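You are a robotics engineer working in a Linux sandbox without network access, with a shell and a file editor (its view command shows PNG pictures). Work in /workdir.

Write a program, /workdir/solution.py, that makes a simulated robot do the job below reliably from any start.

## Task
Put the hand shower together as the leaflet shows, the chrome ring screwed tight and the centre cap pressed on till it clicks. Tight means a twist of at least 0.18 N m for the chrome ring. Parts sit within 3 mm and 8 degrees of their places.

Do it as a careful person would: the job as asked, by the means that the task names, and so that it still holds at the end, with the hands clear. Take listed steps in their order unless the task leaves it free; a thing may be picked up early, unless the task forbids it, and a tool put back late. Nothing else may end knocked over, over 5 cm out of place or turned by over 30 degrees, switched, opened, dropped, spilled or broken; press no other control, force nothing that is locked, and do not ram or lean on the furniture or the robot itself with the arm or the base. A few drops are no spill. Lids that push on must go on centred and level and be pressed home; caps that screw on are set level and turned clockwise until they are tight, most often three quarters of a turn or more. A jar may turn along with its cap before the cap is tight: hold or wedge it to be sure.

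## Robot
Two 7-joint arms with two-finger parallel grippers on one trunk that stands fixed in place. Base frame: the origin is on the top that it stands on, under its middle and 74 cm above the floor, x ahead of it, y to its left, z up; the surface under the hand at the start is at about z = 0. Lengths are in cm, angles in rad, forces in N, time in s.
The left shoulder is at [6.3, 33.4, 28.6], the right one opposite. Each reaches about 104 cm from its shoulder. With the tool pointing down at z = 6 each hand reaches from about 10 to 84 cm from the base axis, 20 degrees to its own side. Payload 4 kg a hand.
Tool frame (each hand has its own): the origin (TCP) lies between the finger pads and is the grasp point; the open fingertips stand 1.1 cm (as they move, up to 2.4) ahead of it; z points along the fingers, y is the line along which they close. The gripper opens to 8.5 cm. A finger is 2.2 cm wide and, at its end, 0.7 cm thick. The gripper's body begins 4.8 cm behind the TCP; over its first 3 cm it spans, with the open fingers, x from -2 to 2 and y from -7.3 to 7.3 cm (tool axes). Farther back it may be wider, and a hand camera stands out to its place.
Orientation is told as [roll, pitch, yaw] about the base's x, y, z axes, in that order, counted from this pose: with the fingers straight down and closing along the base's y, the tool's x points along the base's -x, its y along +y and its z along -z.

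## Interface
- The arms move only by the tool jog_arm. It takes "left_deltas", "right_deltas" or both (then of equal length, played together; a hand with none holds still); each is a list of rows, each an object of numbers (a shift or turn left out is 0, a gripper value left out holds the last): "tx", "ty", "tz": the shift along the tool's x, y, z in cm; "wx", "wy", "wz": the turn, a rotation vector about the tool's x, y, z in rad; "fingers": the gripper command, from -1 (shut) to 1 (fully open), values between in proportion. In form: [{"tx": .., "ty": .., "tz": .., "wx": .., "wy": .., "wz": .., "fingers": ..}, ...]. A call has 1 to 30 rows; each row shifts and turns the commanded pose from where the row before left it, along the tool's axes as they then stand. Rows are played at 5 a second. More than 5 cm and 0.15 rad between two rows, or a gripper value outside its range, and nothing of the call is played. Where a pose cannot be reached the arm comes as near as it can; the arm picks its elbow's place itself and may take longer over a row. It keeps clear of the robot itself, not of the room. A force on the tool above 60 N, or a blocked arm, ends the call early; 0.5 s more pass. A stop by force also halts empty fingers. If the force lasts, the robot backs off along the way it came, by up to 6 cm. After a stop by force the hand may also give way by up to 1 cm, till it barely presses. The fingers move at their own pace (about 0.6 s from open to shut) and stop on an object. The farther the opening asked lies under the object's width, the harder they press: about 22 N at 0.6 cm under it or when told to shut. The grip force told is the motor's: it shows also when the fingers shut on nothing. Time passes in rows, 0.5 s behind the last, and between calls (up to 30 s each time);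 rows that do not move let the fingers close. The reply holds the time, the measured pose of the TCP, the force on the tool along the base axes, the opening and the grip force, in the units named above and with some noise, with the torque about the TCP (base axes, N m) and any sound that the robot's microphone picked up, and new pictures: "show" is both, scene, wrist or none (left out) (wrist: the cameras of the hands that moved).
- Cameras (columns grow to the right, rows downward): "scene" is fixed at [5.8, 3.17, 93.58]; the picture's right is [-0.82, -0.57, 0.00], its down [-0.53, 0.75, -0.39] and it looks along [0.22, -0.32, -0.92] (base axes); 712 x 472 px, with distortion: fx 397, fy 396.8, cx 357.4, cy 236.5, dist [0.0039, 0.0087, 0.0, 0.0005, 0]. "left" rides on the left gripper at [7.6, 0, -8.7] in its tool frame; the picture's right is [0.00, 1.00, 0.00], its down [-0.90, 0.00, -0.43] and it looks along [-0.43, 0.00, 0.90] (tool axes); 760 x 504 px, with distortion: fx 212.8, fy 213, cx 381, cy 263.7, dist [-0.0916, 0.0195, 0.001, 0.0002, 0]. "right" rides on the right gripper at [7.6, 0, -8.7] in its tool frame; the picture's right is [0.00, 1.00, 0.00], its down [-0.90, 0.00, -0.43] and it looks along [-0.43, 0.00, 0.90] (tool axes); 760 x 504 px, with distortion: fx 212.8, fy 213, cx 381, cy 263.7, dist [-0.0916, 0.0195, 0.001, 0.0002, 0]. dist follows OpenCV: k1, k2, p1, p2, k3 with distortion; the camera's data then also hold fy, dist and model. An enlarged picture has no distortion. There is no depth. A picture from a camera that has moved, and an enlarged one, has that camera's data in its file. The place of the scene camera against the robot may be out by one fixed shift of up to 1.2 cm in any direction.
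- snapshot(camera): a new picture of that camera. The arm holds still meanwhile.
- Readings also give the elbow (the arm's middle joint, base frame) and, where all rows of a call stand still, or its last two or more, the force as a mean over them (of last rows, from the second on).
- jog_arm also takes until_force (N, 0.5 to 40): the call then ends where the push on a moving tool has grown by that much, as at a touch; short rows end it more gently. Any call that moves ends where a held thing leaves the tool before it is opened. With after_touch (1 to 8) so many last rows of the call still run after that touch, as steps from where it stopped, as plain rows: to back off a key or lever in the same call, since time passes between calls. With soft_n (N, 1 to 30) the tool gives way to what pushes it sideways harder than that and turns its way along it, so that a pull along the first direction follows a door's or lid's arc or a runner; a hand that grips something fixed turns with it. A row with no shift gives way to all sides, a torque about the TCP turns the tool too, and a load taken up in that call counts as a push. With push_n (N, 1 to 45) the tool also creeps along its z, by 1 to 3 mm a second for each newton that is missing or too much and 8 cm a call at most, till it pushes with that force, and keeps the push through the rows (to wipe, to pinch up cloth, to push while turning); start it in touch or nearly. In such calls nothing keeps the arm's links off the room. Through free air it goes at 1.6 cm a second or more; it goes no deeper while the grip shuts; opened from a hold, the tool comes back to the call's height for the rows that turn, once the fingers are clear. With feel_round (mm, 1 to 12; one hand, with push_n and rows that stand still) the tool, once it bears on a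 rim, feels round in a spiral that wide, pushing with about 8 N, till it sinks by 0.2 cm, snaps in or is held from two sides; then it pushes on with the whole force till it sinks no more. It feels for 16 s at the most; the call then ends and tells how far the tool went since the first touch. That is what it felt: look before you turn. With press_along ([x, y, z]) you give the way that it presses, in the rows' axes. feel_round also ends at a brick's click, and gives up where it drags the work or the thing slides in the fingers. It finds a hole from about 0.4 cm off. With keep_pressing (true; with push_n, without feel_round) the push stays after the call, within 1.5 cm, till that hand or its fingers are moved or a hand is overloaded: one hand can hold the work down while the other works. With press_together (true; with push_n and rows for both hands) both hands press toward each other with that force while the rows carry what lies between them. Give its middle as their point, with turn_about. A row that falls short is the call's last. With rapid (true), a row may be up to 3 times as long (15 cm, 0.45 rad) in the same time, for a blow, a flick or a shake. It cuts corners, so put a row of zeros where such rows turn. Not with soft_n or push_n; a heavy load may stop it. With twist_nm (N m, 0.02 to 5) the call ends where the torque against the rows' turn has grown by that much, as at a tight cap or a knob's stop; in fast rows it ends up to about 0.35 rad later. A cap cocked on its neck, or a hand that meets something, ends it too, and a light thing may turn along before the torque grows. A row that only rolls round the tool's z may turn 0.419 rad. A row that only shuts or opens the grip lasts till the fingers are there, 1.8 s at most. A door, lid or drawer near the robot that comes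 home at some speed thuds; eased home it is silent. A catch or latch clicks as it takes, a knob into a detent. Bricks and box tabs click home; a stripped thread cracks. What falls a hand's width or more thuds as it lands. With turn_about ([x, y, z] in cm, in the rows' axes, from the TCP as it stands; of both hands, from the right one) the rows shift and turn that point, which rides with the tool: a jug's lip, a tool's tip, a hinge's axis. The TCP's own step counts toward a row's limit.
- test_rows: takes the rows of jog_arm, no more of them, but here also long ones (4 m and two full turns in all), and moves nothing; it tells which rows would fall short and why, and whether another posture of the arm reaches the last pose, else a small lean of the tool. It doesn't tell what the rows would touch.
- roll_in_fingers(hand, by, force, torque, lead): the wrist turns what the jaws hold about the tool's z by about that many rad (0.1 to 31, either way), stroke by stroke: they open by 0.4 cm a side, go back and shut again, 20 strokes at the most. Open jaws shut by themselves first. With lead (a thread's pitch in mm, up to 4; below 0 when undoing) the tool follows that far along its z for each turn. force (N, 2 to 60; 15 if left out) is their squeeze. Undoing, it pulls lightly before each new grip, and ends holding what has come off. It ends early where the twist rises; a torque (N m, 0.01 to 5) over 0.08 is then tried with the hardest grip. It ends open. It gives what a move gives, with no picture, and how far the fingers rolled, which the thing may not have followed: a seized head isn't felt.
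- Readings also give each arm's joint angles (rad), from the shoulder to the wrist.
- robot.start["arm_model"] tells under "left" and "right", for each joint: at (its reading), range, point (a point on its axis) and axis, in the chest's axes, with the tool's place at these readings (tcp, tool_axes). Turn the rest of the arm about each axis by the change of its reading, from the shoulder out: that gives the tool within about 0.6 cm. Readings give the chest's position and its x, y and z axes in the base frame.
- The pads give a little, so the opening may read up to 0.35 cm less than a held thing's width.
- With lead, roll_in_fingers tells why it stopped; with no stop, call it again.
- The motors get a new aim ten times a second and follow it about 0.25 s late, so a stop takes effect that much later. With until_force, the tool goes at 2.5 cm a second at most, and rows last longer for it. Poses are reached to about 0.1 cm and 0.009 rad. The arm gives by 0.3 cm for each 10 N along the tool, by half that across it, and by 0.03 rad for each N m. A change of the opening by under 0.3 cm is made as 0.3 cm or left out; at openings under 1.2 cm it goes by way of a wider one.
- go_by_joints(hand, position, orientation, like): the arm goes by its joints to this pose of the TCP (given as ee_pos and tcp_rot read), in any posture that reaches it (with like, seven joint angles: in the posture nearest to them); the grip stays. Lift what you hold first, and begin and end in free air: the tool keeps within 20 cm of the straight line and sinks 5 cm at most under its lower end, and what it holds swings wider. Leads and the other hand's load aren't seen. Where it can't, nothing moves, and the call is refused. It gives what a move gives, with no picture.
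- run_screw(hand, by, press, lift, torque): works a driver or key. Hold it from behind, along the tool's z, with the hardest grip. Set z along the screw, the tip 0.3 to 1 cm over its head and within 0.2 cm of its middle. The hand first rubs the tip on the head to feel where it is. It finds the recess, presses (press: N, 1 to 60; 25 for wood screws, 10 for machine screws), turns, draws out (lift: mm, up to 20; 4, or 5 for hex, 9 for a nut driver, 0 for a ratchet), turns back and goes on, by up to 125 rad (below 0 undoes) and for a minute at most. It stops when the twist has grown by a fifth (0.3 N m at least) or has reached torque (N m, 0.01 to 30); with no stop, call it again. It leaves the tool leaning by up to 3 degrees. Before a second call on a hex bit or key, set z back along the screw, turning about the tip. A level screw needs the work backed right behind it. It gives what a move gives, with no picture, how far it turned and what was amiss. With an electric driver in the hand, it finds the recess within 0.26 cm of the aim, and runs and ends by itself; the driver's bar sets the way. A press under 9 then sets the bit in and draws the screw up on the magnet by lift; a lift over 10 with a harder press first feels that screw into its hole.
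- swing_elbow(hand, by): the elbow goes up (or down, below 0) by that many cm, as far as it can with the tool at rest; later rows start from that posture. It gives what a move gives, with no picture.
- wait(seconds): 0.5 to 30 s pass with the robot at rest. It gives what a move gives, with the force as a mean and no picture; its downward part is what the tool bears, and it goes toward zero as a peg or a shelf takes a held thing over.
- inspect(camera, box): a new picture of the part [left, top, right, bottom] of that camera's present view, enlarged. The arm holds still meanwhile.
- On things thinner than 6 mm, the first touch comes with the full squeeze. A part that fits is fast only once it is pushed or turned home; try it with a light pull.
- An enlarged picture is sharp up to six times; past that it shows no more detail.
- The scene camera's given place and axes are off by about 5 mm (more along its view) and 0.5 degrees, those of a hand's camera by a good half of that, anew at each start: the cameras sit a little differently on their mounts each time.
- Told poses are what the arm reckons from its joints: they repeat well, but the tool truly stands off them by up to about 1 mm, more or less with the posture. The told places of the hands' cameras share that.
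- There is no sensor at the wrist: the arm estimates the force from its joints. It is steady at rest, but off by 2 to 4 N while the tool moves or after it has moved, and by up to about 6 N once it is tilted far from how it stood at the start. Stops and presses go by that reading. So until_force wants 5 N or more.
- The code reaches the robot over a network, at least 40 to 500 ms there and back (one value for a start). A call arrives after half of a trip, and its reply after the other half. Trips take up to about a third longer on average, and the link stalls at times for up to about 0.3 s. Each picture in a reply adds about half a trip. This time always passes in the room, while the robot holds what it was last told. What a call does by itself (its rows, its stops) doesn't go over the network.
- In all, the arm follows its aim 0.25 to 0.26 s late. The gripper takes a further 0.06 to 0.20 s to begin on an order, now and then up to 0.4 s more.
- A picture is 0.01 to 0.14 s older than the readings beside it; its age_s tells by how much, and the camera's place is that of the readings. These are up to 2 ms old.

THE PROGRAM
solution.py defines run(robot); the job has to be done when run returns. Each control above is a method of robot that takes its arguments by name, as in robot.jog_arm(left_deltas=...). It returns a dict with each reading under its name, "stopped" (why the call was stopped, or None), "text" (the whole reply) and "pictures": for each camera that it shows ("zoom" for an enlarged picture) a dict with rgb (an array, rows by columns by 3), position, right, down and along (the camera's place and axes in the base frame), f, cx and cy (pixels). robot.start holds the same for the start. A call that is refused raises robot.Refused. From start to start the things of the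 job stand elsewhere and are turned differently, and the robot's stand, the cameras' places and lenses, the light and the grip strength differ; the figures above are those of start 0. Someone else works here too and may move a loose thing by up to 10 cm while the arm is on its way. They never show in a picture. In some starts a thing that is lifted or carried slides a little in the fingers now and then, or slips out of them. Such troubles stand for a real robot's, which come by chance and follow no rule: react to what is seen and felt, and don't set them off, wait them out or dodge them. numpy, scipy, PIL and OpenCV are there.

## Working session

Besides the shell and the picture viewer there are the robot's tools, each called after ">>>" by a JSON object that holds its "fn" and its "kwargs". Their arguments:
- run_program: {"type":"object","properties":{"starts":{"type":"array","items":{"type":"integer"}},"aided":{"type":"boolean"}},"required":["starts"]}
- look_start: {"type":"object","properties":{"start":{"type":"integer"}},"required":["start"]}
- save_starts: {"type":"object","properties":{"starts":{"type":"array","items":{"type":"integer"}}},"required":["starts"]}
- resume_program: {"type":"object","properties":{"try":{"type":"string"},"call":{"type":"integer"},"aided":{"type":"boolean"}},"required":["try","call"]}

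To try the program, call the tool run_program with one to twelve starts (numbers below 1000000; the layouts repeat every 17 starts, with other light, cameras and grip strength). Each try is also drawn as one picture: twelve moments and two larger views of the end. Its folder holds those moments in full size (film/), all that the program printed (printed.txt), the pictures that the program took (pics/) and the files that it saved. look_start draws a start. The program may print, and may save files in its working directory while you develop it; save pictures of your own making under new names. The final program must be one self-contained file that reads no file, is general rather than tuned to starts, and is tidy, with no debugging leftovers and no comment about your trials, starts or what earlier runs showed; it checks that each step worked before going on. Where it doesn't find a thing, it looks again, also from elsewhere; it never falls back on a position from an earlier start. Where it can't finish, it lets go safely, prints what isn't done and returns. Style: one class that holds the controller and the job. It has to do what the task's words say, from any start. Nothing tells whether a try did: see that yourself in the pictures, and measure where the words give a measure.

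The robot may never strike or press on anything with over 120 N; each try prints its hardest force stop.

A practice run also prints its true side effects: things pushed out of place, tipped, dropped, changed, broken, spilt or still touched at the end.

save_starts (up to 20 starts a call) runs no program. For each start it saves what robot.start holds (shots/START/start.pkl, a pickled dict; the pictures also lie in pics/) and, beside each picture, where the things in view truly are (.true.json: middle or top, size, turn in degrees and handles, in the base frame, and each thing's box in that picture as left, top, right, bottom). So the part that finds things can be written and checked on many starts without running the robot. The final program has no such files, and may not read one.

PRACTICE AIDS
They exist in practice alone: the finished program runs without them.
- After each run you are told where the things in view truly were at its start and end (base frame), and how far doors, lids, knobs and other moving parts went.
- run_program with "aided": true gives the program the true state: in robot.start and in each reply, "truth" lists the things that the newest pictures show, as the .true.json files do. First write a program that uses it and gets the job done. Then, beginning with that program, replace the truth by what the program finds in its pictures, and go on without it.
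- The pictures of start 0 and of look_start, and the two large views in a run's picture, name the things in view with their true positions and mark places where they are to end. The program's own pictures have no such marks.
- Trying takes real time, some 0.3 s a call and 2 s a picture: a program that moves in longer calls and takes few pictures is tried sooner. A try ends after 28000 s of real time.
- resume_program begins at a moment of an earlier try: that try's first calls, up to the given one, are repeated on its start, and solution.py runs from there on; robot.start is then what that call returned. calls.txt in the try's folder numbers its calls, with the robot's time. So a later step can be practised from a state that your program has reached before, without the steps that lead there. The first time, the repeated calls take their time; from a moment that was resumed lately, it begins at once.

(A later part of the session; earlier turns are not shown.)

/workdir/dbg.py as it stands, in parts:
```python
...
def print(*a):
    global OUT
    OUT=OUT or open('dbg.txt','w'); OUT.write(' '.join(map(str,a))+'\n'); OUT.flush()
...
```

```bash
cd /workdir && sed -n 1160,1515p main.py
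```

```text
        if name != HANDLE:
            view = self.close_up(hand, place, part.radius + 0.6)
            if self.match(view, self.tones(view), part, place[:3], 0.4)[1] < 0.45:
                raise RuntimeError(f'the {name} is no longer under the fingers')
        if self.lower(hand, pose[2] + 0.1, 0.3) > pose[2] + 0.4:
            self.stuck[hand].append(pose)
            raise RuntimeError(f'the fingers met something on the way down to the {name}')
        self.settle(hand, pose, 0.06)
        load = self.grasp(hand, name, grip, part.width, 0.3)
        position, axes = self.measured(hand)
        load.grip[[0, 2]] = ((place[:3] - position) @ axes)[[0, 2]]
        self.place[name] = place

    def pick_up(self, hand, name, grip):
        """Takes a part and lifts it; from now on it counts as part of the hand."""
        self.take(hand, name, grip)
        load, pose = self.held[hand], self.aim[hand]
        for x, y, radius, _ in self.outline(name):
            middle = np.array([x, y, self.place[name][2] - PARTS[name].height + radius / 2])
            centres = (middle + radius / 2 * unit(np.arange(6) * np.pi / 3) - pose[:3]) @ tool_axes(pose)
            load.balls += [(*centre, radius / 2) for centre in centres]
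        del self.place[name]
        self.lift(hand, CARRY)

    def check_load(self, hand):
        """Notices a part that has left the fingers, and keeps track of where it was last held."""
        load = self.held[hand]
        if load:
            self.trail = self.aim[hand]
            if self.state[hand + '_width'] < load.width - 0.3 or 'left the tool' in (self.state['stopped'] or ''):
                self.held[hand] = None
                raise RuntimeError(f'the {load.name} slipped out of the fingers')

    def release(self, hand):
        load, self.held[hand] = self.held[hand], None
        self.set_fingers(hand, max(load.width + 0.7 + 2 * (load.name == HANDLE), 1.25))
        self.back_off(hand)

    def set_down(self, hand, goal):
        """Carries the load to a place on the table and lets go of it when it touches."""
        load = self.held[hand]
        pose = self.unwound(hand, holding(goal, load.grip))
        self.travel(hand, raised(pose, CARRY + abs(pose[4])), [raised(pose, HOVER), pose])
        self.lower(hand, pose[2] - 0.3)
        self.release(hand)

    def rescue(self, name, centre, axis, resolve):
        """Takes a part that lies askew, lifts it clear and lays it on a free spot."""
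        part, self.trail = PARTS[name], centre
        cost, hand, pose, width, grip, goal = self.rescue_plan(name, centre, axis, resolve)
        if cost > 300:
            raise RuntimeError(f'there is no room to take the {name}')
        size = np.hypot(part.radius, part.height / 2)
        self.travel(hand, raised(pose, HOVER), [pose])
        self.set_fingers(hand, width + FINGER_PLAY)
        self.move(hand, raised(pose, size + 1))
        if self.lower(hand, pose[2], 0.3) > pose[2] + 0.4:
            self.stuck[hand].append(pose)
        load = self.grasp(hand, name, grip, width, 0.7 if name == SEAL and width > 1 else 0.35)
        load.balls = [(*(centre - pose[:3]) @ tool_axes(pose), size)]
        on_head = length(centre[:2] - self.place[HANDLE][:2]) < size + 1
        self.lift(hand, max(CARRY, on_head * (POST_TOP + size + 0.5 - centre[2])))
        self.set_down(hand, goal)

    def check_handle_under(self, name, centre):
        """A part that lies as high as its seat, but elsewhere, may ride on a handle that has been moved."""
        def off_seat():
            return length(centre[:2] - self.seats(name, self.place[HANDLE])[0, :2]) > 0.45

        if off_seat():
            if name == STRAINER:
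                self.find_handle()
            else:
                self.note_handle(centre)
            if not off_seat():
                raise RuntimeError('the handle has been moved')

    def recover(self, name):
        """Seeks a lost part, and lays it down anew till it lies level and top up."""
        part, near = PARTS[name], [self.trail]
        for resolve in (30, 45, 60, 60, 60):
            centre, axis, views = self.seek(name, near)
            axis = self.top_end(views, part, centre, axis)
            if abs(axis[2]) < 0.22 and abs(centre[2] - part.radius) < 0.25:
                axis = unit(bearing(axis))
            if axis[2] > 0 and part.radius * length(axis[:2]) < (0.45 if part.vanes else 0.25):
                if abs(centre[2] - part.height / 2 - part.seat) < 0.35:
                    self.check_handle_under(name, centre)
                height = part.height + RACK_TOP * (name in (SEAL, PLATE) and centre[2] > 0.8)
                place = self.lies_flat(views, part, np.array([*centre[:2], height, 0]), 0.6)
                if place is not None and abs(centre[2] + part.height / 2 - height) < 0.4:
                    self.place[name] = place
                    return
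            self.rescue(name, centre, axis, resolve)
            near = [self.trail, centre]
        raise RuntimeError(f'the {name} does not come to lie flat')

    def locate_head(self, hand):
        """Measures the head from right above. Tells whether it is still there; if not, the handle is sought."""
        known = self.place[HANDLE]
        head = np.array([*known[:2], self.top.height, known[3]])
        view = self.close_up(hand, head, 3.9)
        head = hole = self.measure(view, self.top, head, 1.2)
        if head is not None and WHEEL not in self.done:
            part, height = (PARTS[STRAINER], 4.0) if STRAINER in self.done else (HOLE, head[2])
            hole = self.measure(view, part, np.array([*self.seats(STRAINER, head)[0, :2], height, 0]), 0.45)
            if hole is not None:
                known[3] += wrap(bearing(hole - head) - known[3])
        if hole is None:
            self.find_handle()
            return False
        known[:2] = head[:2]
        return True

    def handiest(self, name, poses, hands):
        """The one of the hands that does best at the head, and the index of its best pose there."""
        head = self.place[HANDLE]
        cost = np.array([self.effort(hand, name, poses, head) + 0.03 * length(head[:3] - self.aim[hand][:3])
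                         + 0.3 * abs(self.unwound(hand, poses)[:, 3] - self.aim[hand][3]) for hand in hands])
        if cost.min() > 60:
            raise RuntimeError('the head is out of reach')
        which, index = np.unravel_index(cost.argmin(), cost.shape)
        return hands[which], index

    def over_head(self, height):
        """The handiest hand for the head, and its upright pose there with the TCP at that height."""
        poses = grid(*self.place[HANDLE][:2, None], [height], np.arange(24) * np.pi / 12, [0])
        hand, index = self.handiest(CAP, poses, list(SIDE))
        return hand, self.unwound(hand, poses[index])

    def approach_head(self, hand):
        """Carries the load to the head and measures that. Returns the seat for the load."""
        load = self.held[hand]
        for _ in range(3):
            poses = holding(self.seats(load.name, self.place[HANDLE]), load.grip)
            index = self.handiest(load.name, poses, [hand])[1]
            pose = self.unwound(hand, poses[index])
            self.travel(hand, self.looking_down(hand, pose, self.place[HANDLE]), [raised(pose, HOVER), pose])
            if self.locate_head(hand):
                return self.seats(load.name, self.place[HANDLE])[index]
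            if self.handle_lies_badly():
                raise RuntimeError('the handle has been moved to an awkward place')
        raise RuntimeError('the head cannot be made out')

    def measure_load(self, hand):
        """Looks how the part sits in the fingers now."""
        load, (position, axes) = self.held[hand], self.measured(hand)
        expected = np.append(position + axes @ load.grip[:3], bearing(axes[:, 0]) - load.grip[3])
        view = self.close_up(hand, expected, PARTS[load.name].radius + 0.8)
        seen = self.measure(view, PARTS[load.name], expected, 0.7, 0.58 if load.name == SEAL else 0.45)
        if seen is None or length((seen - expected)[:2]) > 0.35:
            raise RuntimeError(f'the {load.name} has shifted in the fingers')
        load.grip[:3] = (seen[:3] - view.tool[0]) @ view.tool[1]
        if abs(expected[3] - seen[3]) < 0.2:
            load.grip[3] += expected[3] - seen[3]

    def put_on(self, hand):
        """Brings the load onto its seat and lets go of it there."""
        load = self.held[hand]
        name, part = load.name, PARTS[load.name]
        seat = self.approach_head(hand)
        pose = self.unwound(hand, holding(seat, load.grip))
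        self.move(hand, raised(pose, HOVER), raised(pose, POST_TOP + 0.6 - part.seat))
        self.measure_load(hand)
        pose = self.unwound(hand, holding(seat, load.grip))
        self.settle(hand, raised(pose, part.entry + 0.4 - part.seat))
        pose[2] += SEAL_DROP * (name == SEAL)
        high = self.lower(hand, pose[2] - 0.4 * (name != SEAL)) - pose[2]
        for feel in ({}, {'feel_round': 1.5}, {'feel_round': 3}):
            if high > (0.45 if feel else 0.2) and name != SEAL:
                self.press(hand, [{}] * 10, push_n=8, press_along=list(-tool_axes(pose)[2]), **feel)
                high = self.aim[hand][2] - pose[2]
        if high > (2.0 if name == RING else 0.5):  # a ring that has caught the thread would take the handle along
            raise RuntimeError(f'the {name} stops {high:.1f} cm above its seat')
        self.release(hand)

    def seen_on_seat(self, name):
        """Looks whether a part lies on its seat: from above and, where its height may be wrong, also from aside."""
        part, head = PARTS[name], self.place[HANDLE]
        goal, views = self.seats(name, head)[0], []
        hand, pose = self.over_head(max(goal[2] - 1.5, 4.5))
        stands = [raised(pose, HOVER)] * (name not in (SEAL, STRAINER)) + [self.looking_down(hand, pose, head)]
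        for stand in stands:
            self.travel(hand, stand)
            views.append(self.close_up(hand, goal, part.radius + 1))
        if name == DISC:  # the strainer fills its side hole
            part = describe(name, part.radius, part.height, part.colour, part.rims[:1])
        seen = self.lies_flat(views, part, goal, 0.5)
        if seen is None or name in (CHAMBER, PLATE) and abs(seen[3] - goal[3]) > 0.13:
            return False
        if name == SEAL:  # dark all round, and close to the white neck
            circle = unit(np.arange(48) * np.pi / 24)
            rings = seen[:3] + np.array([2.3 * circle + [0, 0, 0.7], 2.72 * circle])
            neck, seal = self.sample(views[0], self.tones(views[0]).mean(-1), rings)
            if np.median(neck - seal) < 1.35 or np.mean(neck < np.median(neck) - 0.5) > 0.15:
                return False
        if name != STRAINER:
            head[:2] = seen[:2]
        return True

    def seated(self, name):
        """Whether a part is on its seat. The seal ring, which may hang on the neck, is also pressed down."""
        seen = self.seen_on_seat(name)
        return seen if name != SEAL else self.press_seal() and (seen or self.seen_on_seat(name))

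    def press_seal(self):
        """Goes down with a fingertip on each side of the neck. Tells whether they get as low as the seal ring lies."""
        hand, pose = self.over_head(SEAL_TOP + fingertip(5.35))
        self.travel(hand, raised(pose, HOVER))
        self.set_fingers(hand, 5.35)
        self.lower(hand, pose[2] + 1.4, 0.5)
        if not self.state['stopped']:
            self.settle(hand, raised(pose, 1.4))
            self.lower(hand, pose[2] - 0.1)
        high = self.measured(hand)[0][2] - pose[2]
        self.lift(hand, HOVER - high)
        return high < 0.25

    def press_cap(self):
        """Presses on the cap with shut fingers, harder and harder, till it clicks."""
        hand, pose = self.over_head(PARTS[CAP].seat + PARTS[CAP].height + fingertip(0))
        self.travel(hand, raised(pose, 3))
        self.set_fingers(hand, 0)
        self.settle(hand, raised(pose, 0.8), 0.08)
        self.lower(hand, pose[2] - 0.4)
        for force in (15, 25, 35, 45, 45):
            if not self.clicked:
                self.press(hand, [{}] * 8, push_n=force)
        self.back_off(hand)
        if not self.clicked:
            raise RuntimeError(f'the {CAP} did not click')

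    def screw_ring(self):
        """One hand holds the shaft; the other turns the ring clockwise, stroke by stroke, till it is tight."""
        self.find_handle()
        _, hand, (first, last), hold = self.screw_plan(self.place[HANDLE])
        self.take(OTHER[hand], HANDLE, hold)
        self.travel(hand, raised(first, HOVER))
        self.set_fingers(hand, 7.4)
        ring = np.array([*first[:2], self.top.height, 0])
        ring = self.measure(self.close_up(hand, ring, 4.2), self.top, ring, 1.4)
        if ring is None:
            raise RuntimeError(f'the {RING} cannot be made out')
        first[:2] = last[:2] = self.place[HANDLE][:2] = ring[:2]
        self.move(hand, raised(first, HOVER), raised(first, 2.5))
        self.lower(hand, first[2], 0.3)
        turned, sunk, stops = 0, 0, 0
        while stops < 2 and turned < 25:
            self.settle(hand, raised(first, -sunk), 0.06)
            self.set_fingers(hand, PARTS[RING].width - 0.8)
            start = self.measured(hand)[0][2]
            rows = [{'wz': 0.05}] * 8 if stops else [{'wz': 0.15}] * int((first[3] - last[3]) / 0.15)
            self.aim[hand] = (first + last) / 2
            stopped = self.press(hand, rows, push_n=6, twist_nm=TIGHT_NM)['stopped']
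            turned, sunk = turned + first[3] - self.aim[hand][3], sunk + start - self.aim[hand][2]
            stops = stops + 1 if 'torque' in (stopped or '') else 0
            self.set_fingers(hand, 6.9)
        self.back_off(hand)
        self.release(OTHER[hand])
        if stops < 2:
            raise RuntimeError(f'the {RING} does not get tight')
        self.top.height -= THREAD_SINK

    # ----------------------------------------------------------------- the job

    def shift(self, hand, name, grip, goal):
        self.pick_up(hand, name, grip)
        self.set_down(hand, goal)
        self.place[name] = goal.copy()

    def handle_lies_badly(self):
        """Whether the handle is still bare, and lost or lying where the job cannot be done well."""
        return not self.done and (HANDLE not in self.place or self.work_cost(self.place[HANDLE]) > self.bearable_cost)

    def arrange_handle(self):
        """Moves the handle to a better place, if there is one."""
        self.find_handle()
        goals = self.free_places(HANDLE, 60)
        costs = np.array([self.work_cost(goal) for goal in goals])
        detour, hand, grip, goal = self.plan(HANDLE, goals[costs < costs.min() + 1.5])
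        if costs.min() + detour / 4 + 3 < self.work_cost(self.place[HANDLE]):
            self.shift(hand, HANDLE, grip, goal)
        self.bearable_cost = max(self.work_cost(self.place[HANDLE]) + 5, 8)

    def bring(self, name):
        """Picks a part up and puts it on, by way of a handier spot on the table where that is needed."""
        if name not in self.place:
            self.recover(name)
        if self.handle_lies_badly():
            self.arrange_handle()
        cost, hand, grip, _ = self.plan(name, self.seats(name, self.place[HANDLE]), self.place[HANDLE])
        if cost > 12:
            detour, helper, first_grip, spot = self.plan(name, self.free_places(name, 5))
            if detour + 6 < cost:
                self.shift(helper, name, first_grip, spot)
                cost, hand, grip, _ = self.plan(name, self.seats(name, self.place[HANDLE]), self.place[HANDLE])
        if cost > 100:
            raise RuntimeError(f'there is no room to take the {name}')
        self.pick_up(hand, name, grip)
        self.put_on(hand)

    def fit(self, name):
        """Puts a part on, unless it came down on its seat in a mishap."""
        if name in self.place or self.handle_lies_badly() or not self.seated(name):
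            self.bring(name)
            if not self.seated(name):
                raise RuntimeError(f'the {name} is not on its seat')
        if name == CAP:
            self.press_cap()
        if name in (DISC, CHAMBER, PLATE, RING):
            self.top = on_top(PARTS[name], PARTS[name].seat + PARTS[name].height)

    def free_hands(self):
        """Gets both hands empty and off the work. A part that is carried is laid on the table."""
        for hand in SIDE:
            load, width = self.held[hand], self.state[hand + '_width']
            if load and (load.name in self.place or width < load.width - 0.3):
                self.held[hand] = None
            if not self.held[hand]:
                self.set_fingers(hand, max(width + 1, 1.25))
            if self.aim[hand][2] < 12:
                self.back_off(hand)
        for hand, load in self.held.items():
            if load:
                goals = self.free_places(load.name, 10)
                self.set_down(hand, goals[self.effort(hand, load.name, holding(goals, load.grip)).argmin()])

    def insist(self, step, *arguments):
        """Does a step. After a mishap it frees the hands and begins the step again."""
        for attempt in range(ATTEMPTS):
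            try:
                if attempt:
                    self.free_hands()
                return step(*arguments)
            except Exception as mishap:  # a failed check, a refused call, or a picture or plan that makes no sense
                print(f'Mishap: {mishap}.')
        raise RuntimeError('too many mishaps in one step')

    def run(self):
        try:
            self.insist(self.survey)
            for hand in SIDE:
                self.insist(self.calibrate, hand)
            for name in STEPS:
                self.insist(self.fit, name)
                if name == RING:
                    self.insist(self.screw_ring)
                self.done.append(name)
        except RuntimeError as reason:
            print(f'Giving up: {reason}. Not done: {", ".join(STEPS[len(self.done):])}.')
        with suppress(RuntimeError):
            self.insist(self.free_hands)


def run(robot):
    ShowerAssembly(robot).run()
```

```bash
cd /workdir && cat exp_desc.py; cat cfg.json; cat stub.py; cat ed.py; cat dbg.py
```

```text
import sys,json; sys.path.insert(0,'/workdir')
from main import *
np.set_printoptions(precision=2,suppress=True,linewidth=200,sign=' ')
CFG=json.load(open('/workdir/cfg.json'))
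def run(robot):
    s=ShowerAssembly(robot); s.insist(s.survey)
    for hand in SIDE: s.insist(s.calibrate,hand)
    if s.handle_lies_badly(): s.arrange_handle()
    name=CFG['name']; part=PARTS[name]; res={}; last=None; f=open('res.txt','w')
    def trial(mode,off,k):
        nonlocal last
        hand=next((h for h in SIDE if s.held[h]),None)
        if hand is None:
            if name not in s.place: s.recover(name)
            cost,hand,grip,_=s.plan(name,s.seats(name,s.place[HANDLE]),s.place[HANDLE]); s.pick_up(hand,name,grip)
        load=s.held[hand]; h0=s.place[HANDLE].copy(); seat=s.approach_head(hand)
        if last is not None and length((h0-s.place[HANDLE])[:2])>0.2: last[0]+='d'
        pose=s.unwound(hand,holding(seat,load.grip)); up=POST_TOP-part.seat
        s.move(hand,raised(pose,HOVER),raised(pose,up+2.2))
        try: s.measure_load(hand)
        except RuntimeError:
            if last is not None: last[0]+='T'
            last=None; raise
        pose=raised(s.unwound(hand,holding(seat,load.grip)),up); pose[:3]+=off*unit(pose[3]+k*np.pi/2)
        for j,z in enumerate((1.6,1.1,0.6,0.2)):
            s.move(hand,raised(pose,z))
            if j<3: miss=(pose[:3]-s.measured(hand)[0])*[1,1,0]; s.commanded[hand]=s.commanded[hand][0]-miss/(j+1.3),s.commanded[hand][1]
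        down=list(-tool_axes(pose)[2]); depth=lambda: pose[2]-s.measured(hand)[0][2]
        if mode in('twist','spiral'):
            n=24; i=np.arange(1,n+1); P=np.tile(pose,(n,1)); P[:,2]+=np.linspace(0.05,-0.6,n); P[:,3]+=0.14*np.array([1,2,1,0,-1,-2,-1,0]*3)
            if mode=='spiral': P[:,:3]+=(0.15*np.sin(np.pi*i/n))[:,None]*unit(i*0.8)
            s.follow(hand,P,until_force=10)
        else:
            s.lower(hand,pose[2]-0.7)
            if depth()<0.5:
                if mode=='push': s.press(hand,[{'wz':0.14*w} for w in (1,1,-1,-1,-1,-1,1,1)*2],push_n=6,press_along=down)
                if mode=='feel': s.press(hand,[{}]*10,push_n=8,press_along=down,feel_round=1.5)
        last=['%.1f'%depth()]; res.setdefault((mode,off),[]).append(last)
        print(mode,off,k,last,s.state['stopped'],s.state[hand+'_ft_force'],file=f,flush=True)
        s.back_off(hand)
    for k in range(4):
        for off in CFG['offs']:
            for mode in CFG['modes']: s.insist(trial,mode,off,k)
    for key in sorted(res): print(*key,*[r[0] for r in res[key]])
{"name":"diverter disc","offs":[0.04,0.12],"modes":["twist","spiral","push","feel"]}
import sys; sys.path.insert(0,'/workdir')
from dbg import go
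def run(robot): go(robot)
class Ed:
    def __init__(s,f='/workdir/main.py'): s.f=f; s.t=open(f).read()
    def rep(s,a,b):
        assert s.t.count(a)==1,(s.t.count(a),a)
        s.t=s.t.replace(a,b)
    def span(s,a,b,new):
        assert s.t.count(a)==1,(s.t.count(a),a)
        i=s.t.index(a); j=s.t.index(b,i) if b else len(s.t)
        s.t=s.t[:i]+new+s.t[j:]
    def save(s): open(s.f,'w').write(s.t); compile(s.t,s.f,'exec')
import sys,pickle,traceback,numpy as np,cv2
sys.path.insert(0,'/workdir')
import main
from main import *
np.set_printoptions(precision=2,suppress=True,linewidth=200)
OUT=None; ELB=[]; CUR=[]
def print(*a):
    global OUT
    OUT=OUT or open('dbg.txt','w'); OUT.write(' '.join(map(str,a))+'\n'); OUT.flush()
def mp(*a):
    e=sys.exc_info()[1]
    if CUR: CUR.append(0); pickle.dump({k:v for k,v in vars(CUR[0]).items() if k not in('robot','log','state','fit') and not callable(v)}|{'start0':CUR[0].robot.start,'state':{k:v for k,v in CUR[0].state.items() if k!='pictures'}},open(f'mishap{len(CUR)-1}.pkl','wb'))
    print('PRINT',*a,'' if e is None else ' < '.join(f'{f.name}:{f.lineno}' for f in traceback.extract_tb(e.__traceback__)[::-1] if 'main' in f.filename))
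    if 'Giving' in a[0] or 'CRASH' in a[0]: __import__('builtins').print(*[str(x)[:110] for x in a])
main.print=mp
class Spy:
    def __init__(s,robot): s._r=robot; s.T={}; s.n=0; s.start=robot.start; s.Refused=robot.Refused; s.t=0; s.note(robot.start); s.pics=0
    def note(s,r):
        for t in r.get('truth',None) or []: s.T[t['name']]=dict(t,at=s.n)
        s.t=r.get('time',s.t)
    def __getattr__(s,k):
        f=getattr(s._r,k)
        def g(**kw):
            r=f(**kw); s.n+=1; s.note(r); s.pics+=len(r.get('pictures') or {})
            if r.get('heard'): print(f'   [{s.n}] HEARD',r['heard'])
            if r.get('stopped') and 'as much as was asked' not in r['stopped']: print(f'   [{s.n}] STOPPED',r['stopped'][:170])
            return r
        return g
class Dbg(ShowerAssembly):
    def __init__(s,robot):
        super().__init__(Spy(robot)); s.log=[]
    def tr(s,name):
        t=s.robot.T.get('shower handle' if name in(HANDLE,'side hole') else name)
        if t is None: return None
        c=np.array(t['centre'],float); a=np.radians(t['yaw'])
        if name in(HANDLE,'side hole'): return np.array([*(c-(8.05+1.35*(name!=HANDLE))*unit(a))[:2],3,a+np.pi]),t
        return np.array([*c[:2],t['foot_top_z'][1]-.2*(name==SEAL),a+np.pi*(name==DISC)]),t
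    def cmp(s,name,p):
        q=s.tr(name)
        if q is None or p is None: return ''
        d=p-q[0]; d[3]=np.degrees(wrap(d[3],2*np.pi if name==HANDLE else PARTS[name].period)) if name==HANDLE or name in PARTS and PARTS[name].marks else 0
        return f'err {d} tilt {q[1]["tilt"]}'+(' (old)' if q[1]['at']<s.robot.n else '')
    def say(s,*a): print(f'[{s.robot.n} t{s.robot.t:.0f}]',*a)
    def shoot(s,hand,box):
        v=super().shoot(hand,box); v.n=s.robot.n; v.hand=hand
        s.log.append(dict(vars(v),rgb=cv2.imencode('.jpg',v.rgb,[1,97])[1],T=dict(s.robot.T),calls=[],by=sys._getframe(2).f_code.co_name+'/'+sys._getframe(1).f_code.co_name)); return v
    def match(s,*a):
        r=super().match(*a); s.scores.append(round(float(r[1]),2)); return r
    scores=[]
    def measure(s,view,part,guess,search,*a,**k):
        by=sys._getframe(1).f_code.co_name; name=part.name
        p=super().measure(view,part,guess,search,*a,**k)
        if by!='measure':
            s.log[-1]['calls'].append((by,part,guess.copy(),search,a,p))
            if by!='calibrate' and not (by=='scan' and p is None and max(s.scores)<.5) or p is None and by!='scan': s.say('  ',by,name,s.scores,p,'moved %.2f'%length((p-guess)[:2]) if p is not None else guess,s.cmp(name,p))
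            s.scores=[]
        return p
    def calibrate(s,hand):
        super().calibrate(hand); x=s.camera_error[hand]; s.say('calibrated',hand,x[:3],x[3:6]*1000)
    def truth(s,name):
        t=s.robot.T.get(name); return t and f"true {t['centre']} tilt {t['tilt']} foot {t['foot_top_z'][0]}"+(' (old)' if t['at']<s.robot.n else '')
    def pose_in_space(s,views,part,guess,eye):
        r=super().pose_in_space(views,part,guess,eye); s.say('  POSE',part.name,'%.2f'%r[0],r[1],r[2],'guess',guess,s.truth(part.name)); return r
    def rescue_plan(s,name,centre,axis,*a):
        r=super().rescue_plan(name,centre,axis,*a); s.say('RESCUE',name,centre,'tilt %.0f'%np.degrees(np.arccos(axis[2])),s.truth(name),'cost %.0f'%r[0],r[1],r[2][2:],'w %.1f end %.2f'%(r[3],r[4][4]),r[5][:2]); return r
    def recover(s,name):
        super().recover(name); s.say('RECOVERED',name,s.place[name],s.truth(name))
    def grasp(s,hand,name,*a):
        try: return super().grasp(hand,name,*a)
        finally: s.t_grip=s.robot.t; s.say('  grasp width',s.state[hand+'_width'])
    def seen_on_seat(s,name):
        r=super().seen_on_seat(name); s.say('  seat',name,r,'' if r else 'NOTSEATED',s.truth(name)); return r
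    def find(s,names,near=()):
        s.say('find',list(names)); super().find(names,near)
        for n in names: s.say('  found',n,s.place[n],s.cmp(n,s.place[n]))
    def overlook(s,spot,*a):
        h=super().overlook(spot,*a); s.say(' overlook',spot,h,s.aim[h]); return h
    def jog(s,hand,rows,**o):
        r=super().jog(hand,rows,**o)
        if s.leaflet is not None:
            el=np.array(r[hand+'_elbow'],float); c=s.body(hand,s.aim[hand][None])[0][0]; m=c[-4]
            ELB.append((hand,s.robot.n,s.aim[hand].copy(),el,m,np.array(r[hand+'_joint angles']),s.wall.copy(),s.measured(hand)[0]))
            if 'short' in r['text'] or 'clear of' in r['text']: s.say('TEXT',s.aim[hand],np.array(r[hand+'_joint angles']),[l for l in r['text'].split('\n') if 'short' in l or 'clear of' in l])
            if s.room_distance(el)<10 and length(el-s.last_el.get(hand,0))>1 or r['stopped'] and 'blocked' in r['stopped']: s.say('      elbow',hand,el,'model',m,'room %.1f'%s.room_distance(el),'aim',s.aim[hand],np.array(r[hand+'_joint angles'])); s.last_el[hand]=el
        return r
    last_el={}
    def map_room(s,v):
        r=super().map_room(v); s.say('room',r,s.leaflet,s.wall); return r
    def parking(s,hand,k):
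        for p in super().parking(hand,k): s.say(' parking',hand,p); yield p
    def take(s,hand,name,grip):
        s.say('take',hand,name,grip); super().take(hand,name,grip); s.t_grip=s.robot.t; s.say(' took',s.held[hand].grip,s.held[hand].width,s.aim[hand],s.state[hand+'_ft_force'])
    def set_down(s,hand,goal):
        s.say('set_down',hand,goal); super().set_down(hand,goal)
    def measure_load(s,hand):
        g=s.held[hand].grip.copy(); super().measure_load(hand); s.say(' load change',s.held[hand].grip-g)
    def lower(s,hand,to,*a):
        z=super().lower(hand,to,*a); s.say('   lower to %.2f got %.2f'%(to,z),s.state[hand+'_ft_force'],'TOUCH' if s.state['stopped'] else ''); return z
    def press(s,hand,rows,**o):
        r=super().press(hand,rows,**o); s.say('   press',o.get('push_n'),s.aim[hand],s.state[hand+'_ft_force'],s.state[hand+'_wrist_torque'],s.state[hand+'_width']); return r
    def free_hands(s):
        s.say('free_hands',{k:(t['centre'],t['tilt'],t['yaw']) for k,t in s.robot.T.items() if t['tilt']>3}); super().free_hands()
    def fit(s,name):
        s.say('=== fit',name); super().fit(name)
        T=s.robot.T; h=T['shower handle']['yaw']
        s.say('TURNS after',name,'handle',h,{k.split()[-1]:round(float(np.degrees(wrap(np.radians(T[k]['yaw']-h),PARTS[k].period)))) for k in (DISC,WHEEL,CHAMBER,PLATE) if k in s.done+[name]},'z',T[name]['centre'][2],'tilt',T[name]['tilt'])
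    def straighten(s,hand):
        m=s.body(hand,s.aim[hand][None])[0][0,-4]; a=length(m-s.state[hand+'_elbow']); q=s.state[hand+'_joint angles'][2]; t=s.robot.t; n=s.robot.n
        super().straighten(hand); s.say('     straighten',hand,'%.1f -> %.1f q3 %.2f -> %.2f dt %.1f calls %d'%(a,length(m-s.state[hand+'_elbow']),q,s.state[hand+'_joint angles'][2],s.robot.t-t,s.robot.n-n),s.measured(hand)[0]-s.aim[hand][:3])
    def check_load(s,hand):
        if s.held[hand] and 'left the tool' in (s.state['stopped'] or ''): s.say('SLIP',s.held[hand].name,s.aim[hand],'since grip %.1f s'%(s.robot.t-s.t_grip))
        super().check_load(hand)
def go(robot,fn=None):
    global OUT
    OUT=None; ELB.clear(); d=Dbg(robot); CUR[:]=[d]
    try: (fn or Dbg.run)(d)
    except Exception as e: d.say(' < '.join(f'{f.name}:{f.lineno}' for f in traceback.extract_tb(e.__traceback__)[::-1] if 'main' in f.filename)); main.print('CRASH',repr(e))
    d.say('end; pictures',d.robot.pics)
    pickle.dump(d.log,open('log.pkl','wb')); pickle.dump(ELB,open('elb.pkl','wb'))
def resume(robot,run,k,fn=None):
    M=pickle.load(open(f'/workdir/runs/{run}/mishap{k}.pkl','rb')); now=robot.start
    class R:
        Refused=robot.Refused; start=M.pop('start0',None) or pickle.load(open(f'/workdir/shots/{run.split("start")[1]}/start.pkl','rb'))
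        def __getattr__(s,k): return getattr(robot,k)
    def rest(s):
        vars(s).update(M); s.state.update(now); s.robot.note(now); s.free_hands()
        if fn: return fn(s)
        for name in STEPS[len(s.done):]:
            s.insist(s.fit,name)
            if name==RING: s.insist(s.screw_ring)
            s.done.append(name)
    go(R(),rest)
```

```bash
cd /workdir && ls runs | tail -30; cat runs/063_start146/printed.txt | head -80; cat runs/063_start142/printed.txt | head -60
```

```text
054_start146
054_start147
054_start148
054_start149
054_start150
054_start151
054_start152
054_start153
054_start154
054_start155
054_start156
055_start145
056_start145
057_start145
058_start145
059_start145
059_start150
060_start142
060_start146
060_start147
060_start149
060_start153
060_start154
061_start142
062_start142
062_start146
062_start149
062_start154
063_start142
063_start146
Mishap: not found: handle.
Mishap: the handle has been moved.
Mishap: the left hand did not get where it was sent (it fell short).
Mishap: the handle has been moved to an awkward place.
Mishap: the diverter disc has shifted in the fingers.
Mishap: the left hand did not get where it was sent (it fell short).
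feel 0.04 4.1 3.7 3.9 3.8
feel 0.12 0.1 3.7 3.7 3.7
push 0.04 3.5 3.7 0.8 2.2
push 0.12 0.0 0.8 0.8T -0.0
spiral 0.04 0.7 0.7 0.6 0.7
spiral 0.12 0.0 0.7 0.6 0.7 0.2 -0.1
twist 0.04 0.7 0.7 0.7 0.7
twist 0.12 0.0 0.7 0.6 0.2
Mishap: the left hand did not get where it was sent (it fell short).
feel 0.04 1.0 1.0 0.6 0.7d
feel 0.12 0.8d 0.7d -0.2d 0.7
push 0.04 2.2 2.3 1.3d 0.8d
push 0.12 0.0 0.8 -0.2 0.7d
spiral 0.04 0.8 0.6 0.6d 0.5
spiral 0.12 0.6 0.6 0.7d 0.6d
twist 0.04 -0.0 0.1 0.0 0.7 0.7
twist 0.12 0.1 0.6 0.7d 0.7d
```

```bash
cd /workdir && ls runs/063_start146 runs/063_start146/film; cat runs/063_start146/res.txt; cat runs/063_start142/res.txt
```

```text
runs/063_start146:
calls.txt
film
film.png
pics
printed.txt
res.txt
solution.py

runs/063_start146/film:
00_0s.png
01_38s.png
02_90s.png
03_130s.png
04_187s.png
05_275s.png
06_450s.png
07_618s.png
08_761s.png
09_890s.png
10_1097s.png
11_1236s.png
twist 0.04 0 ['0.7'] None [1.8, 0.6, -0.7]
spiral 0.04 0 ['0.7'] None [0.4, -2.2, -0.4]
push 0.04 0 ['3.5'] None [0.2, -1.8, -1.7]
feel 0.04 0 ['4.1'] None [1.8, -1.1, 3.4]
twist 0.12 0 ['0.0'] stopped in row 24 (left hand): the force on the tool changed by as much as was asked; the commanded pose now lies on the row's line, as far along as the tool got [1.4, -0.7, 2.0]
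spiral 0.12 0 ['0.0'] stopped in row 24 (left hand): the force on the tool changed by as much as was asked; the commanded pose now lies on the row's line, as far along as the tool got [1.0, 0.4, 0.7]
spiral 0.12 0 ['0.7'] None [1.7, -0.1, -0.8]
push 0.12 0 ['0.0'] None [0.4, -0.2, 6.5]
feel 0.12 0 ['0.1'] None [-0.4, 0.2, 7.9]
twist 0.04 1 ['0.7'] None [0.6, -0.3, 1.6]
spiral 0.04 1 ['0.7'] None [2.2, 0.2, -0.8]
push 0.04 1 ['3.7'] None [1.0, 0.2, 2.6]
feel 0.04 1 ['3.7'] stopped in row 10 (left hand): it sank and bears again, or is held from two sides; the commanded pose is now the measured one [0.8, 0.1, -0.5]
twist 0.12 1 ['0.7'] None [1.1, -0.3, -0.4]
spiral 0.12 1 ['0.6'] None [0.9, -0.1, -0.5]
push 0.12 1 ['0.8'] None [0.3, 0.1, 0.1]
feel 0.12 1 ['3.7'] stopped in row 10 (left hand): it sank and bears again, or is held from two sides; the commanded pose is now the measured one [-0.3, 0.2, 0.0]
twist 0.04 2 ['0.7'] None [2.0, -0.9, -0.4]
spiral 0.04 2 ['0.6'] None [0.3, 0.4, -1.2]
push 0.04 2 ['0.8'] None [1.1, -0.3, 0.0]
feel 0.04 2 ['3.9'] None [-0.6, 0.7, 6.8]
twist 0.12 2 ['0.6'] None [1.6, 0.8, -1.6]
spiral 0.12 2 ['0.7'] None [-0.4, -0.5, 0.2]
push 0.12 2 ['0.8'] None [-0.5, -0.4, -0.7]
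feel 0.12 2 ['3.7'] stopped in row 10 (left hand): it sank and bears again, or is held from two sides; the commanded pose is now the measured one [0.6, 1.1, 1.4]
twist 0.04 3 ['0.7'] None [1.4, 0.6, 1.1]
spiral 0.04 3 ['0.7'] None [0.5, 1.4, -0.4]
push 0.04 3 ['2.2'] None [0.9, -0.5, 0.4]
feel 0.04 3 ['3.8'] stopped in row 10 (left hand): it sank and bears again, or is held from two sides; the commanded pose is now the measured one [0.3, 1.3, 2.6]
twist 0.12 3 ['0.2'] stopped in row 22 (left hand): the force on the tool changed by as much as was asked; the commanded pose now lies on the row's line, as far along as the tool got [0.6, 1.5, -0.1]
spiral 0.12 3 ['0.2'] stopped in row 23 (left hand): the force on the tool changed by as much as was asked; the commanded pose now lies on the row's line, as far along as the tool got [0.5, 0.7, 0.2]
spiral 0.12 3 ['-0.1'] stopped in row 10 (left hand): the force on the tool changed by as much as was asked; the commanded pose now lies on the row's line, as far along as the tool got [0.1, 0.2, 1.0]
push 0.12 3 ['-0.0'] None [0.6, 1.2, 6.7]
feel 0.12 3 ['3.7'] stopped in row 10 (left hand): it sank and bears again, or is held from two sides; the commanded pose is now the measured one [1.2, 0.1, 1.5]
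twist 0.04 0 ['-0.0'] stopped in row 23 (left hand): the force on the tool changed by as much as was asked; the commanded pose now lies on the row's line, as far along as the tool got [-1.5, -0.1, 0.6]
twist 0.04 0 ['0.1'] None [0.0, 1.7, 8.9]
spiral 0.04 0 ['0.8'] None [-0.1, 1.9, 1.3]
push 0.04 0 ['2.2'] None [0.3, 0.9, 0.1]
feel 0.04 0 ['1.0'] stopped in row 10 (right hand): it sank and bears again, or is held from two sides; the commanded pose is now the measured one [-0.4, 2.0, 0.1]
twist 0.12 0 ['0.1'] None [-1.0, 1.4, 5.8]
spiral 0.12 0 ['0.6'] None [0.0, 2.9, 1.3]
push 0.12 0 ['0.0'] None [-1.4, 1.2, 6.1]
feel 0.12 0 ['0.8'] stopped in row 10 (right hand): it sank and bears again, or is held from two sides; the commanded pose is now the measured one [-1.3, 1.7, 2.2]
twist 0.04 1 ['0.0'] None [-0.8, 1.6, 6.9]
spiral 0.04 1 ['0.6'] None [-0.6, 1.8, 0.9]
push 0.04 1 ['2.3'] None [0.7, 1.8, 1.1]
feel 0.04 1 ['1.0'] stopped in row 10 (right hand): it sank and bears again, or is held from two sides; the commanded pose is now the measured one [-1.0, 1.3, 0.8]
twist 0.12 1 ['0.6'] None [-0.1, 1.7, 1.5]
spiral 0.12 1 ['0.6'] None [-1.1, 2.8, 0.4]
push 0.12 1 ['0.8'] None [0.3, 1.4, 1.7]
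feel 0.12 1 ['0.7'] None [-1.4, 3.8, 2.4]
twist 0.04 2 ['0.7'] None [-0.1, 3.4, 0.3]
spiral 0.04 2 ['0.6'] None [-0.8, 1.5, 0.1]
push 0.04 2 ['1.3'] None [-2.2, 2.9, -0.6]
feel 0.04 2 ['0.6'] None [-1.4, 2.7, 0.9]
twist 0.12 2 ['0.7'] None [-1.0, 3.5, 1.6]
spiral 0.12 2 ['0.7'] None [-0.8, 1.9, 1.3]
push 0.12 2 ['-0.2'] None [1.1, 2.1, 5.5]
feel 0.12 2 ['-0.2'] None [-0.4, 1.1, 8.1]
twist 0.04 3 ['0.7'] None [-1.2, 2.9, 0.3]
spiral 0.04 3 ['0.5'] None [-1.8, 3.0, 1.2]
push 0.04 3 ['0.8'] None [-0.7, 2.0, 1.3]
feel 0.04 3 ['0.7'] None [-0.9, 1.9, 1.3]
twist 0.12 3 ['0.7'] None [-1.1, 3.4, 0.6]
spiral 0.12 3 ['0.6'] None [0.0, 3.3, 2.5]
push 0.12 3 ['0.7'] None [0.3, 2.2, 0.8]
feel 0.12 3 ['0.7'] None [-0.4, 1.0, 2.0]
```

View /workdir/runs/063_start146/film.png

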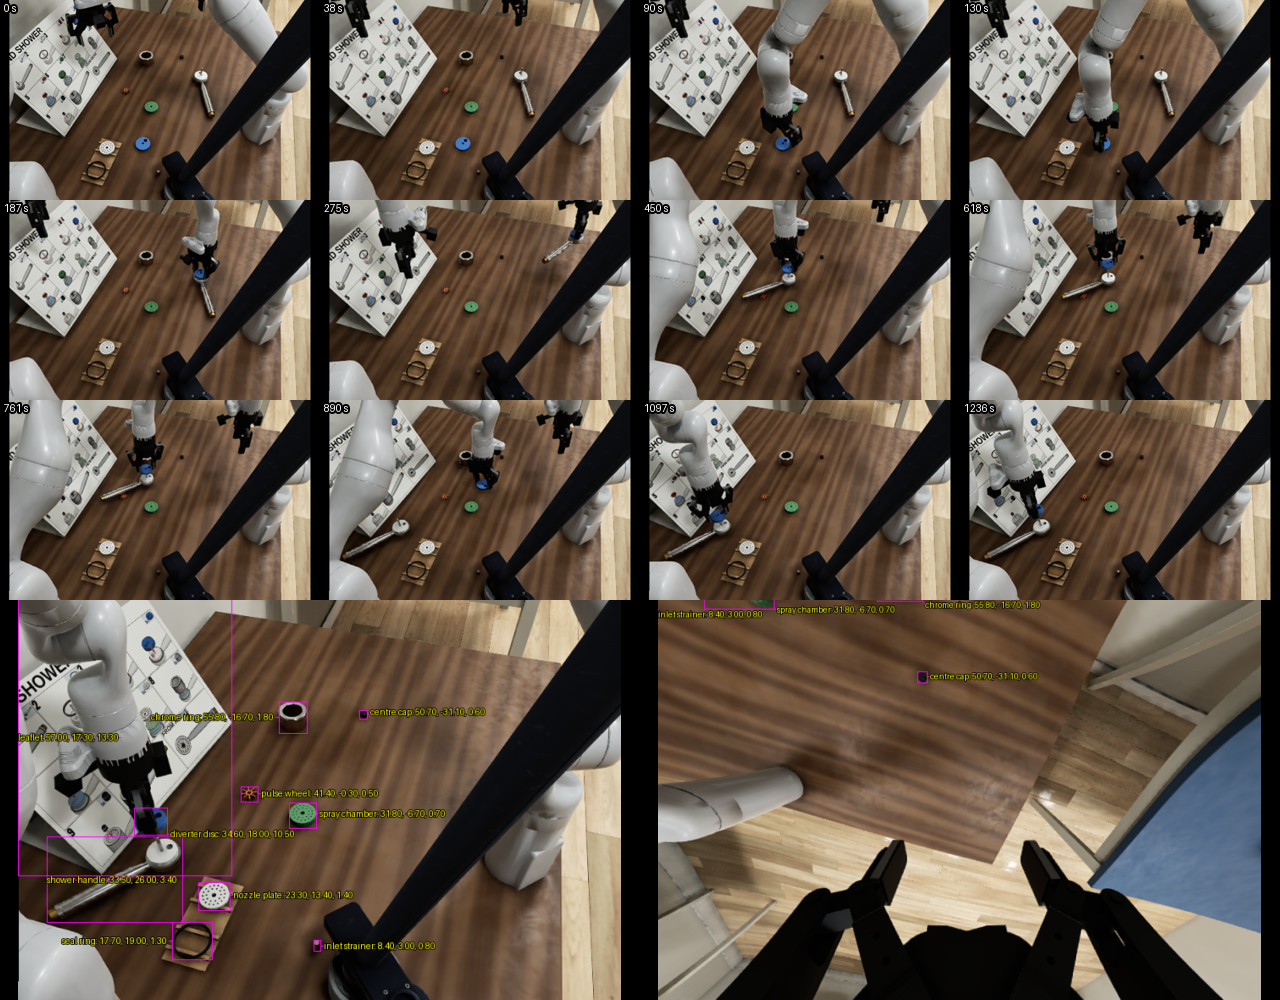

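```bash
cd /workdir && wc -l runs/063_start146/calls.txt; sed -n 1,5p runs/063_start146/calls.txt | cut -c1-300; grep -n -i "stopped\|heard" runs/063_start146/calls.txt | cut -c1-200 | head -40
```

```text
791 runs/063_start146/calls.txt
1 1.3 s jog_arm
2 2.5 s jog_arm
3 5.7 s swing_elbow
4 12.3 s go_by_joints
5 13.8 s jog_arm
```

```bash
cd /workdir && cat rep_feel.py; ls runs/*/dbg.txt | sed 's/runs\///; s/_.*//' | uniq -c | tail -12; cat rep3.py
```

```text
import glob,re,sys,collections
n=collections.Counter(); f=collections.Counter(); per={}
for d in sorted(glob.glob('/workdir/runs/0[45]*_start*')):
    if int(d.split('/')[-1][:3])<int(sys.argv[1]): continue
    try: L=open(d+'/dbg.txt').read().split('\n')
    except OSError: continue
    cur=None; state=0; cal=[]
    for l in L:
        if '=== fit' in l: cur=l.split('=== fit ')[1].strip()
        if 'calibrated' in l: cal.append(re.sub(r'\s+',' ',l.split('calibrated')[1]))
        if 'load change' in l: state=1; n[cur]+=1; lc=re.sub(r'\s+',' ',l.split('load change')[1])
        elif state==1 and 'press 8' in l: state=2
        elif state==2 and 'press 8' in l: state=3; f[cur]+=1; per.setdefault(d.split('/')[-1],[]).append(cur.split()[-1])
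        elif 'seat ' in l or 'PRINT' in l: state=0
        if 'above its seat' in l: per.setdefault(d.split('/')[-1],[]).append('!!'+l[14:60])
print({k:(f[k],n[k]) for k in n})
for k,v in per.items(): print(k,int(k.split('start')[1])%17,v)
      1 041
      6 042
      4 044
      2 045
     12 046
     12 048
      8 049
      8 050
      6 051
      1 053
      2 059
      6 060
import sys,glob,re
for d in sorted(glob.glob(f'/workdir/runs/{sys.argv[1]}_*'),key=lambda d:int(d.split('start')[1])):
    L=open(d+'/dbg.txt').read().split('\n'); out=[]
    for l in L:
        l=re.sub(r'\s+',' ',l)
        if 'PRINT' in l: out.append(re.sub(r'PRINT (Mishap: )?(the )?','',l.split(' < ')[0]).replace('slipped out of the fingers','slip').replace('is no longer','no longer').replace(' in the fingers','')[:110])
        elif 'RESCUE' in l: out.append('R(%s t%s c%s)'%(l.split('RESCUE')[1].split()[1],re.search(r'tilt (\d+)',l).group(1),re.search(r'cost (\d+)',l).group(1)))
        elif 'TEXT' in l or 'blocked' in l or 'force on the tool' in l and 'STOPPED' in l: out.append('!!'+l[:130])
        elif 'TURNS after centre' in l: out.append('T'+str([int(x) for x in re.findall(r"': (-?\d+)",l)]))
        m=re.search(r'elbow.*room ([\d.]+)',l)
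        if m and float(m.group(1))<8: out.append('elbow '+m.group(1))
    print(d.split('start')[1],L[-2].split(' end')[0],'; '.join(out[:int(sys.argv[2]) if len(sys.argv)>2 else 14]))
```

```bash
cd /workdir && python3 rep_feel.py 46 | head -1; cat > rep_ins.py <<'E'
import glob,re,sys,collections
C=collections.defaultdict(collections.Counter)
for d in sorted(glob.glob('/workdir/runs/0*_start*')):
    k=int(d.split('/')[-1][:3])
    if not int(sys.argv[1])<=k<=int(sys.argv[2]): continue
    try: L=open(d+'/dbg.txt').read().split('\n')
    except OSError: continue
    cur=None; n=None
    for l in L:
        if '=== fit' in l: cur=l.split('=== fit ')[1].strip()
        if 'load change' in l: n=0
        elif n is not None and 'press 8' in l: n+=1
        elif n is not None and ('seat ' in l or 'PRINT' in l): C[cur][n]+=1; n=None
for k,v in C.items(): print(k,sorted(v.items()))
E
python3 rep_ins.py 46 51; grep -A6 "=== fit chrome" -A22 runs/048_start*/dbg.txt | grep -A5 "load change" | cut -c1-170 | head -40
```

```text
{'seal ring': (0, 46), 'inlet strainer': (7, 43), 'diverter disc': (22, 36), 'pulse wheel': (21, 35), 'spray chamber': (19, 35), 'nozzle plate': (24, 40), 'chrome ring': (2, 33), 'centre cap': (0, 33)}
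seal ring [(0, 43)]
inlet strainer [(0, 21), (1, 13), (2, 6)]
diverter disc [(0, 14), (2, 18)]
pulse wheel [(0, 12), (1, 2), (2, 18)]
spray chamber [(0, 7), (1, 8), (2, 17)]
nozzle plate [(0, 4), (1, 11), (2, 21), (3, 1)]
chrome ring [(0, 28), (2, 2)]
centre cap [(0, 12), (1, 18)]
runs/048_start117/dbg.txt-[339 t414]  load change [-0.1   0.08  0.    0.    0.  ]
runs/048_start117/dbg.txt-[344 t424]    lower to 5.89 got 6.20 [0.9, -0.2, 3.5] 
runs/048_start117/dbg.txt-[351 t429]    lies_flat chrome ring [0.92, 0.16] [49.75 18.28  6.55  1.74] moved 0.32 err [0.05 0.08 0.05 0.  ] tilt 0
runs/048_start117/dbg.txt-[351 t429]    lies_flat chrome ring [0.92, 0.04] [49.69 18.26  6.55  1.74] moved 0.26 err [-0.01  0.06  0.05  0.  ] tilt 0
runs/048_start117/dbg.txt-[351 t429]   seat chrome ring True  true [49.7, 18.2, 4.6] tilt 0 foot 2.8
runs/048_start117/dbg.txt-[351 t429] TURNS after chrome ring handle -81.0 {'disc': -4, 'wheel': -4, 'chamber': -2, 'plate': 1} z 4.6 tilt 0
--
runs/048_start123/dbg.txt-[396 t548]  load change [-0.13  0.02  0.    0.    0.  ]
runs/048_start123/dbg.txt-[402 t558]    lower to 5.93 got 6.34 [1.1, 1.5, 2.2] TOUCH
--
runs/048_start124/dbg.txt:[271 t396] === fit chrome ring
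runs/048_start124/dbg.txt-[271 t396] take left chrome ring [ 0.    0.   -0.24  5.5   0.  ]
runs/048_start124/dbg.txt-[274 t400]    sight chrome ring [0.94] [60.91 12.53  3.7   0.  ] moved 0.42 err [0.11 0.13 0.   0.  ] tilt 0
--
runs/048_start124/dbg.txt-[289 t421]  load change [-0.24  0.    0.03  0.    0.  ]
runs/048_start124/dbg.txt-[295 t428]    lower to 5.94 got 9.17 [-1.4, 0.4, 1.7] TOUCH
runs/048_start124/dbg.txt-[296 t431]    press 8 [ 37.74 -10.88   7.73  -0.89   0.  ] [-1.7, 2.0, 2.1] [-0.1, -0.19, -0.03] 5.76
runs/048_start124/dbg.txt-[297 t449]    press 8 [ 37.84 -10.88   6.27  -0.89   0.  ] [-1.5, 2.1, 12.9] [0.21, -0.02, 0.04] 5.73
runs/048_start124/dbg.txt-[304 t456]    lies_flat chrome ring [0.85, 0.15] [ 37.8  -10.75   6.55   3.04] moved 0.25 err [0.1  0.05 0.05 0.  ] tilt 0
runs/048_start124/dbg.txt-[304 t456]    lies_flat chrome ring [0.93, 0.05] [ 37.78 -10.7    6.55   3.04] moved 0.22 err [0.08 0.1  0.05 0.  ] tilt 0
--
runs/048_start125/dbg.txt-[377 t542]  load change [0.1  0.06 0.03 0.   0.  ]
runs/048_start125/dbg.txt-[384 t554]    lower to 5.99 got 6.32 [-1.9, -0.9, 2.6] 
runs/048_start125/dbg.txt-[391 t561]    lies_flat chrome ring [0.87, 0.1] [65.46  0.69  6.55  0.21] moved 0.12 err [-0.04 -0.01  0.05  0.  ] tilt 0
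--
runs/048_start126/dbg.txt:[352 t540] === fit chrome ring
runs/048_start126/dbg.txt-[352 t540] take left chrome ring [ 0.    0.   -0.24  4.97  0.  ]
--
runs/048_start126/dbg.txt-[400 t610]  load change [-0.13  0.02 -0.03  0.    0.  ]
runs/048_start126/dbg.txt-[404 t618]    lower to 5.87 got 6.44 [-0.5, -2.0, 3.5] TOUCH
runs/048_start126/dbg.txt-[411 t625]    lies_flat chrome ring [0.87, 0.14] [ 40.89 -15.46   6.55   2.61] moved 0.46 err [0.09 0.04 0.05 0.  ] tilt 0
--
runs/048_start127/dbg.txt:[310 t506] === fit chrome ring
runs/048_start127/dbg.txt-[310 t506] take left chrome ring [ 0.    0.   -0.24  5.24  0.  ]
--
runs/048_start127/dbg.txt-[326 t528]  load change [ 0.05 -0.06  0.03  0.    0.  ]
runs/048_start127/dbg.txt-[329 t536]    lower to 5.95 got 6.47 [-0.7, 1.1, -0.7] TOUCH
runs/048_start127/dbg.txt-[336 t543]    lies_flat chrome ring [0.88, 0.06] [ 23.51 -12.47   6.55   0.01] moved 0.54 err [-0.09 -0.17  0.05  0.  ] tilt 0
runs/048_start127/dbg.txt-[336 t543]    lies_flat chrome ring [0.91, -0.0] [ 23.51 -12.39   6.55   0.01] moved 0.49 err [-0.09 -0.09  0.05  0.  ] tilt 0
runs/048_start127/dbg.txt-[336 t543]   seat chrome ring True  true [23.6, -12.3, 4.6] tilt 0 foot 2.8
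```

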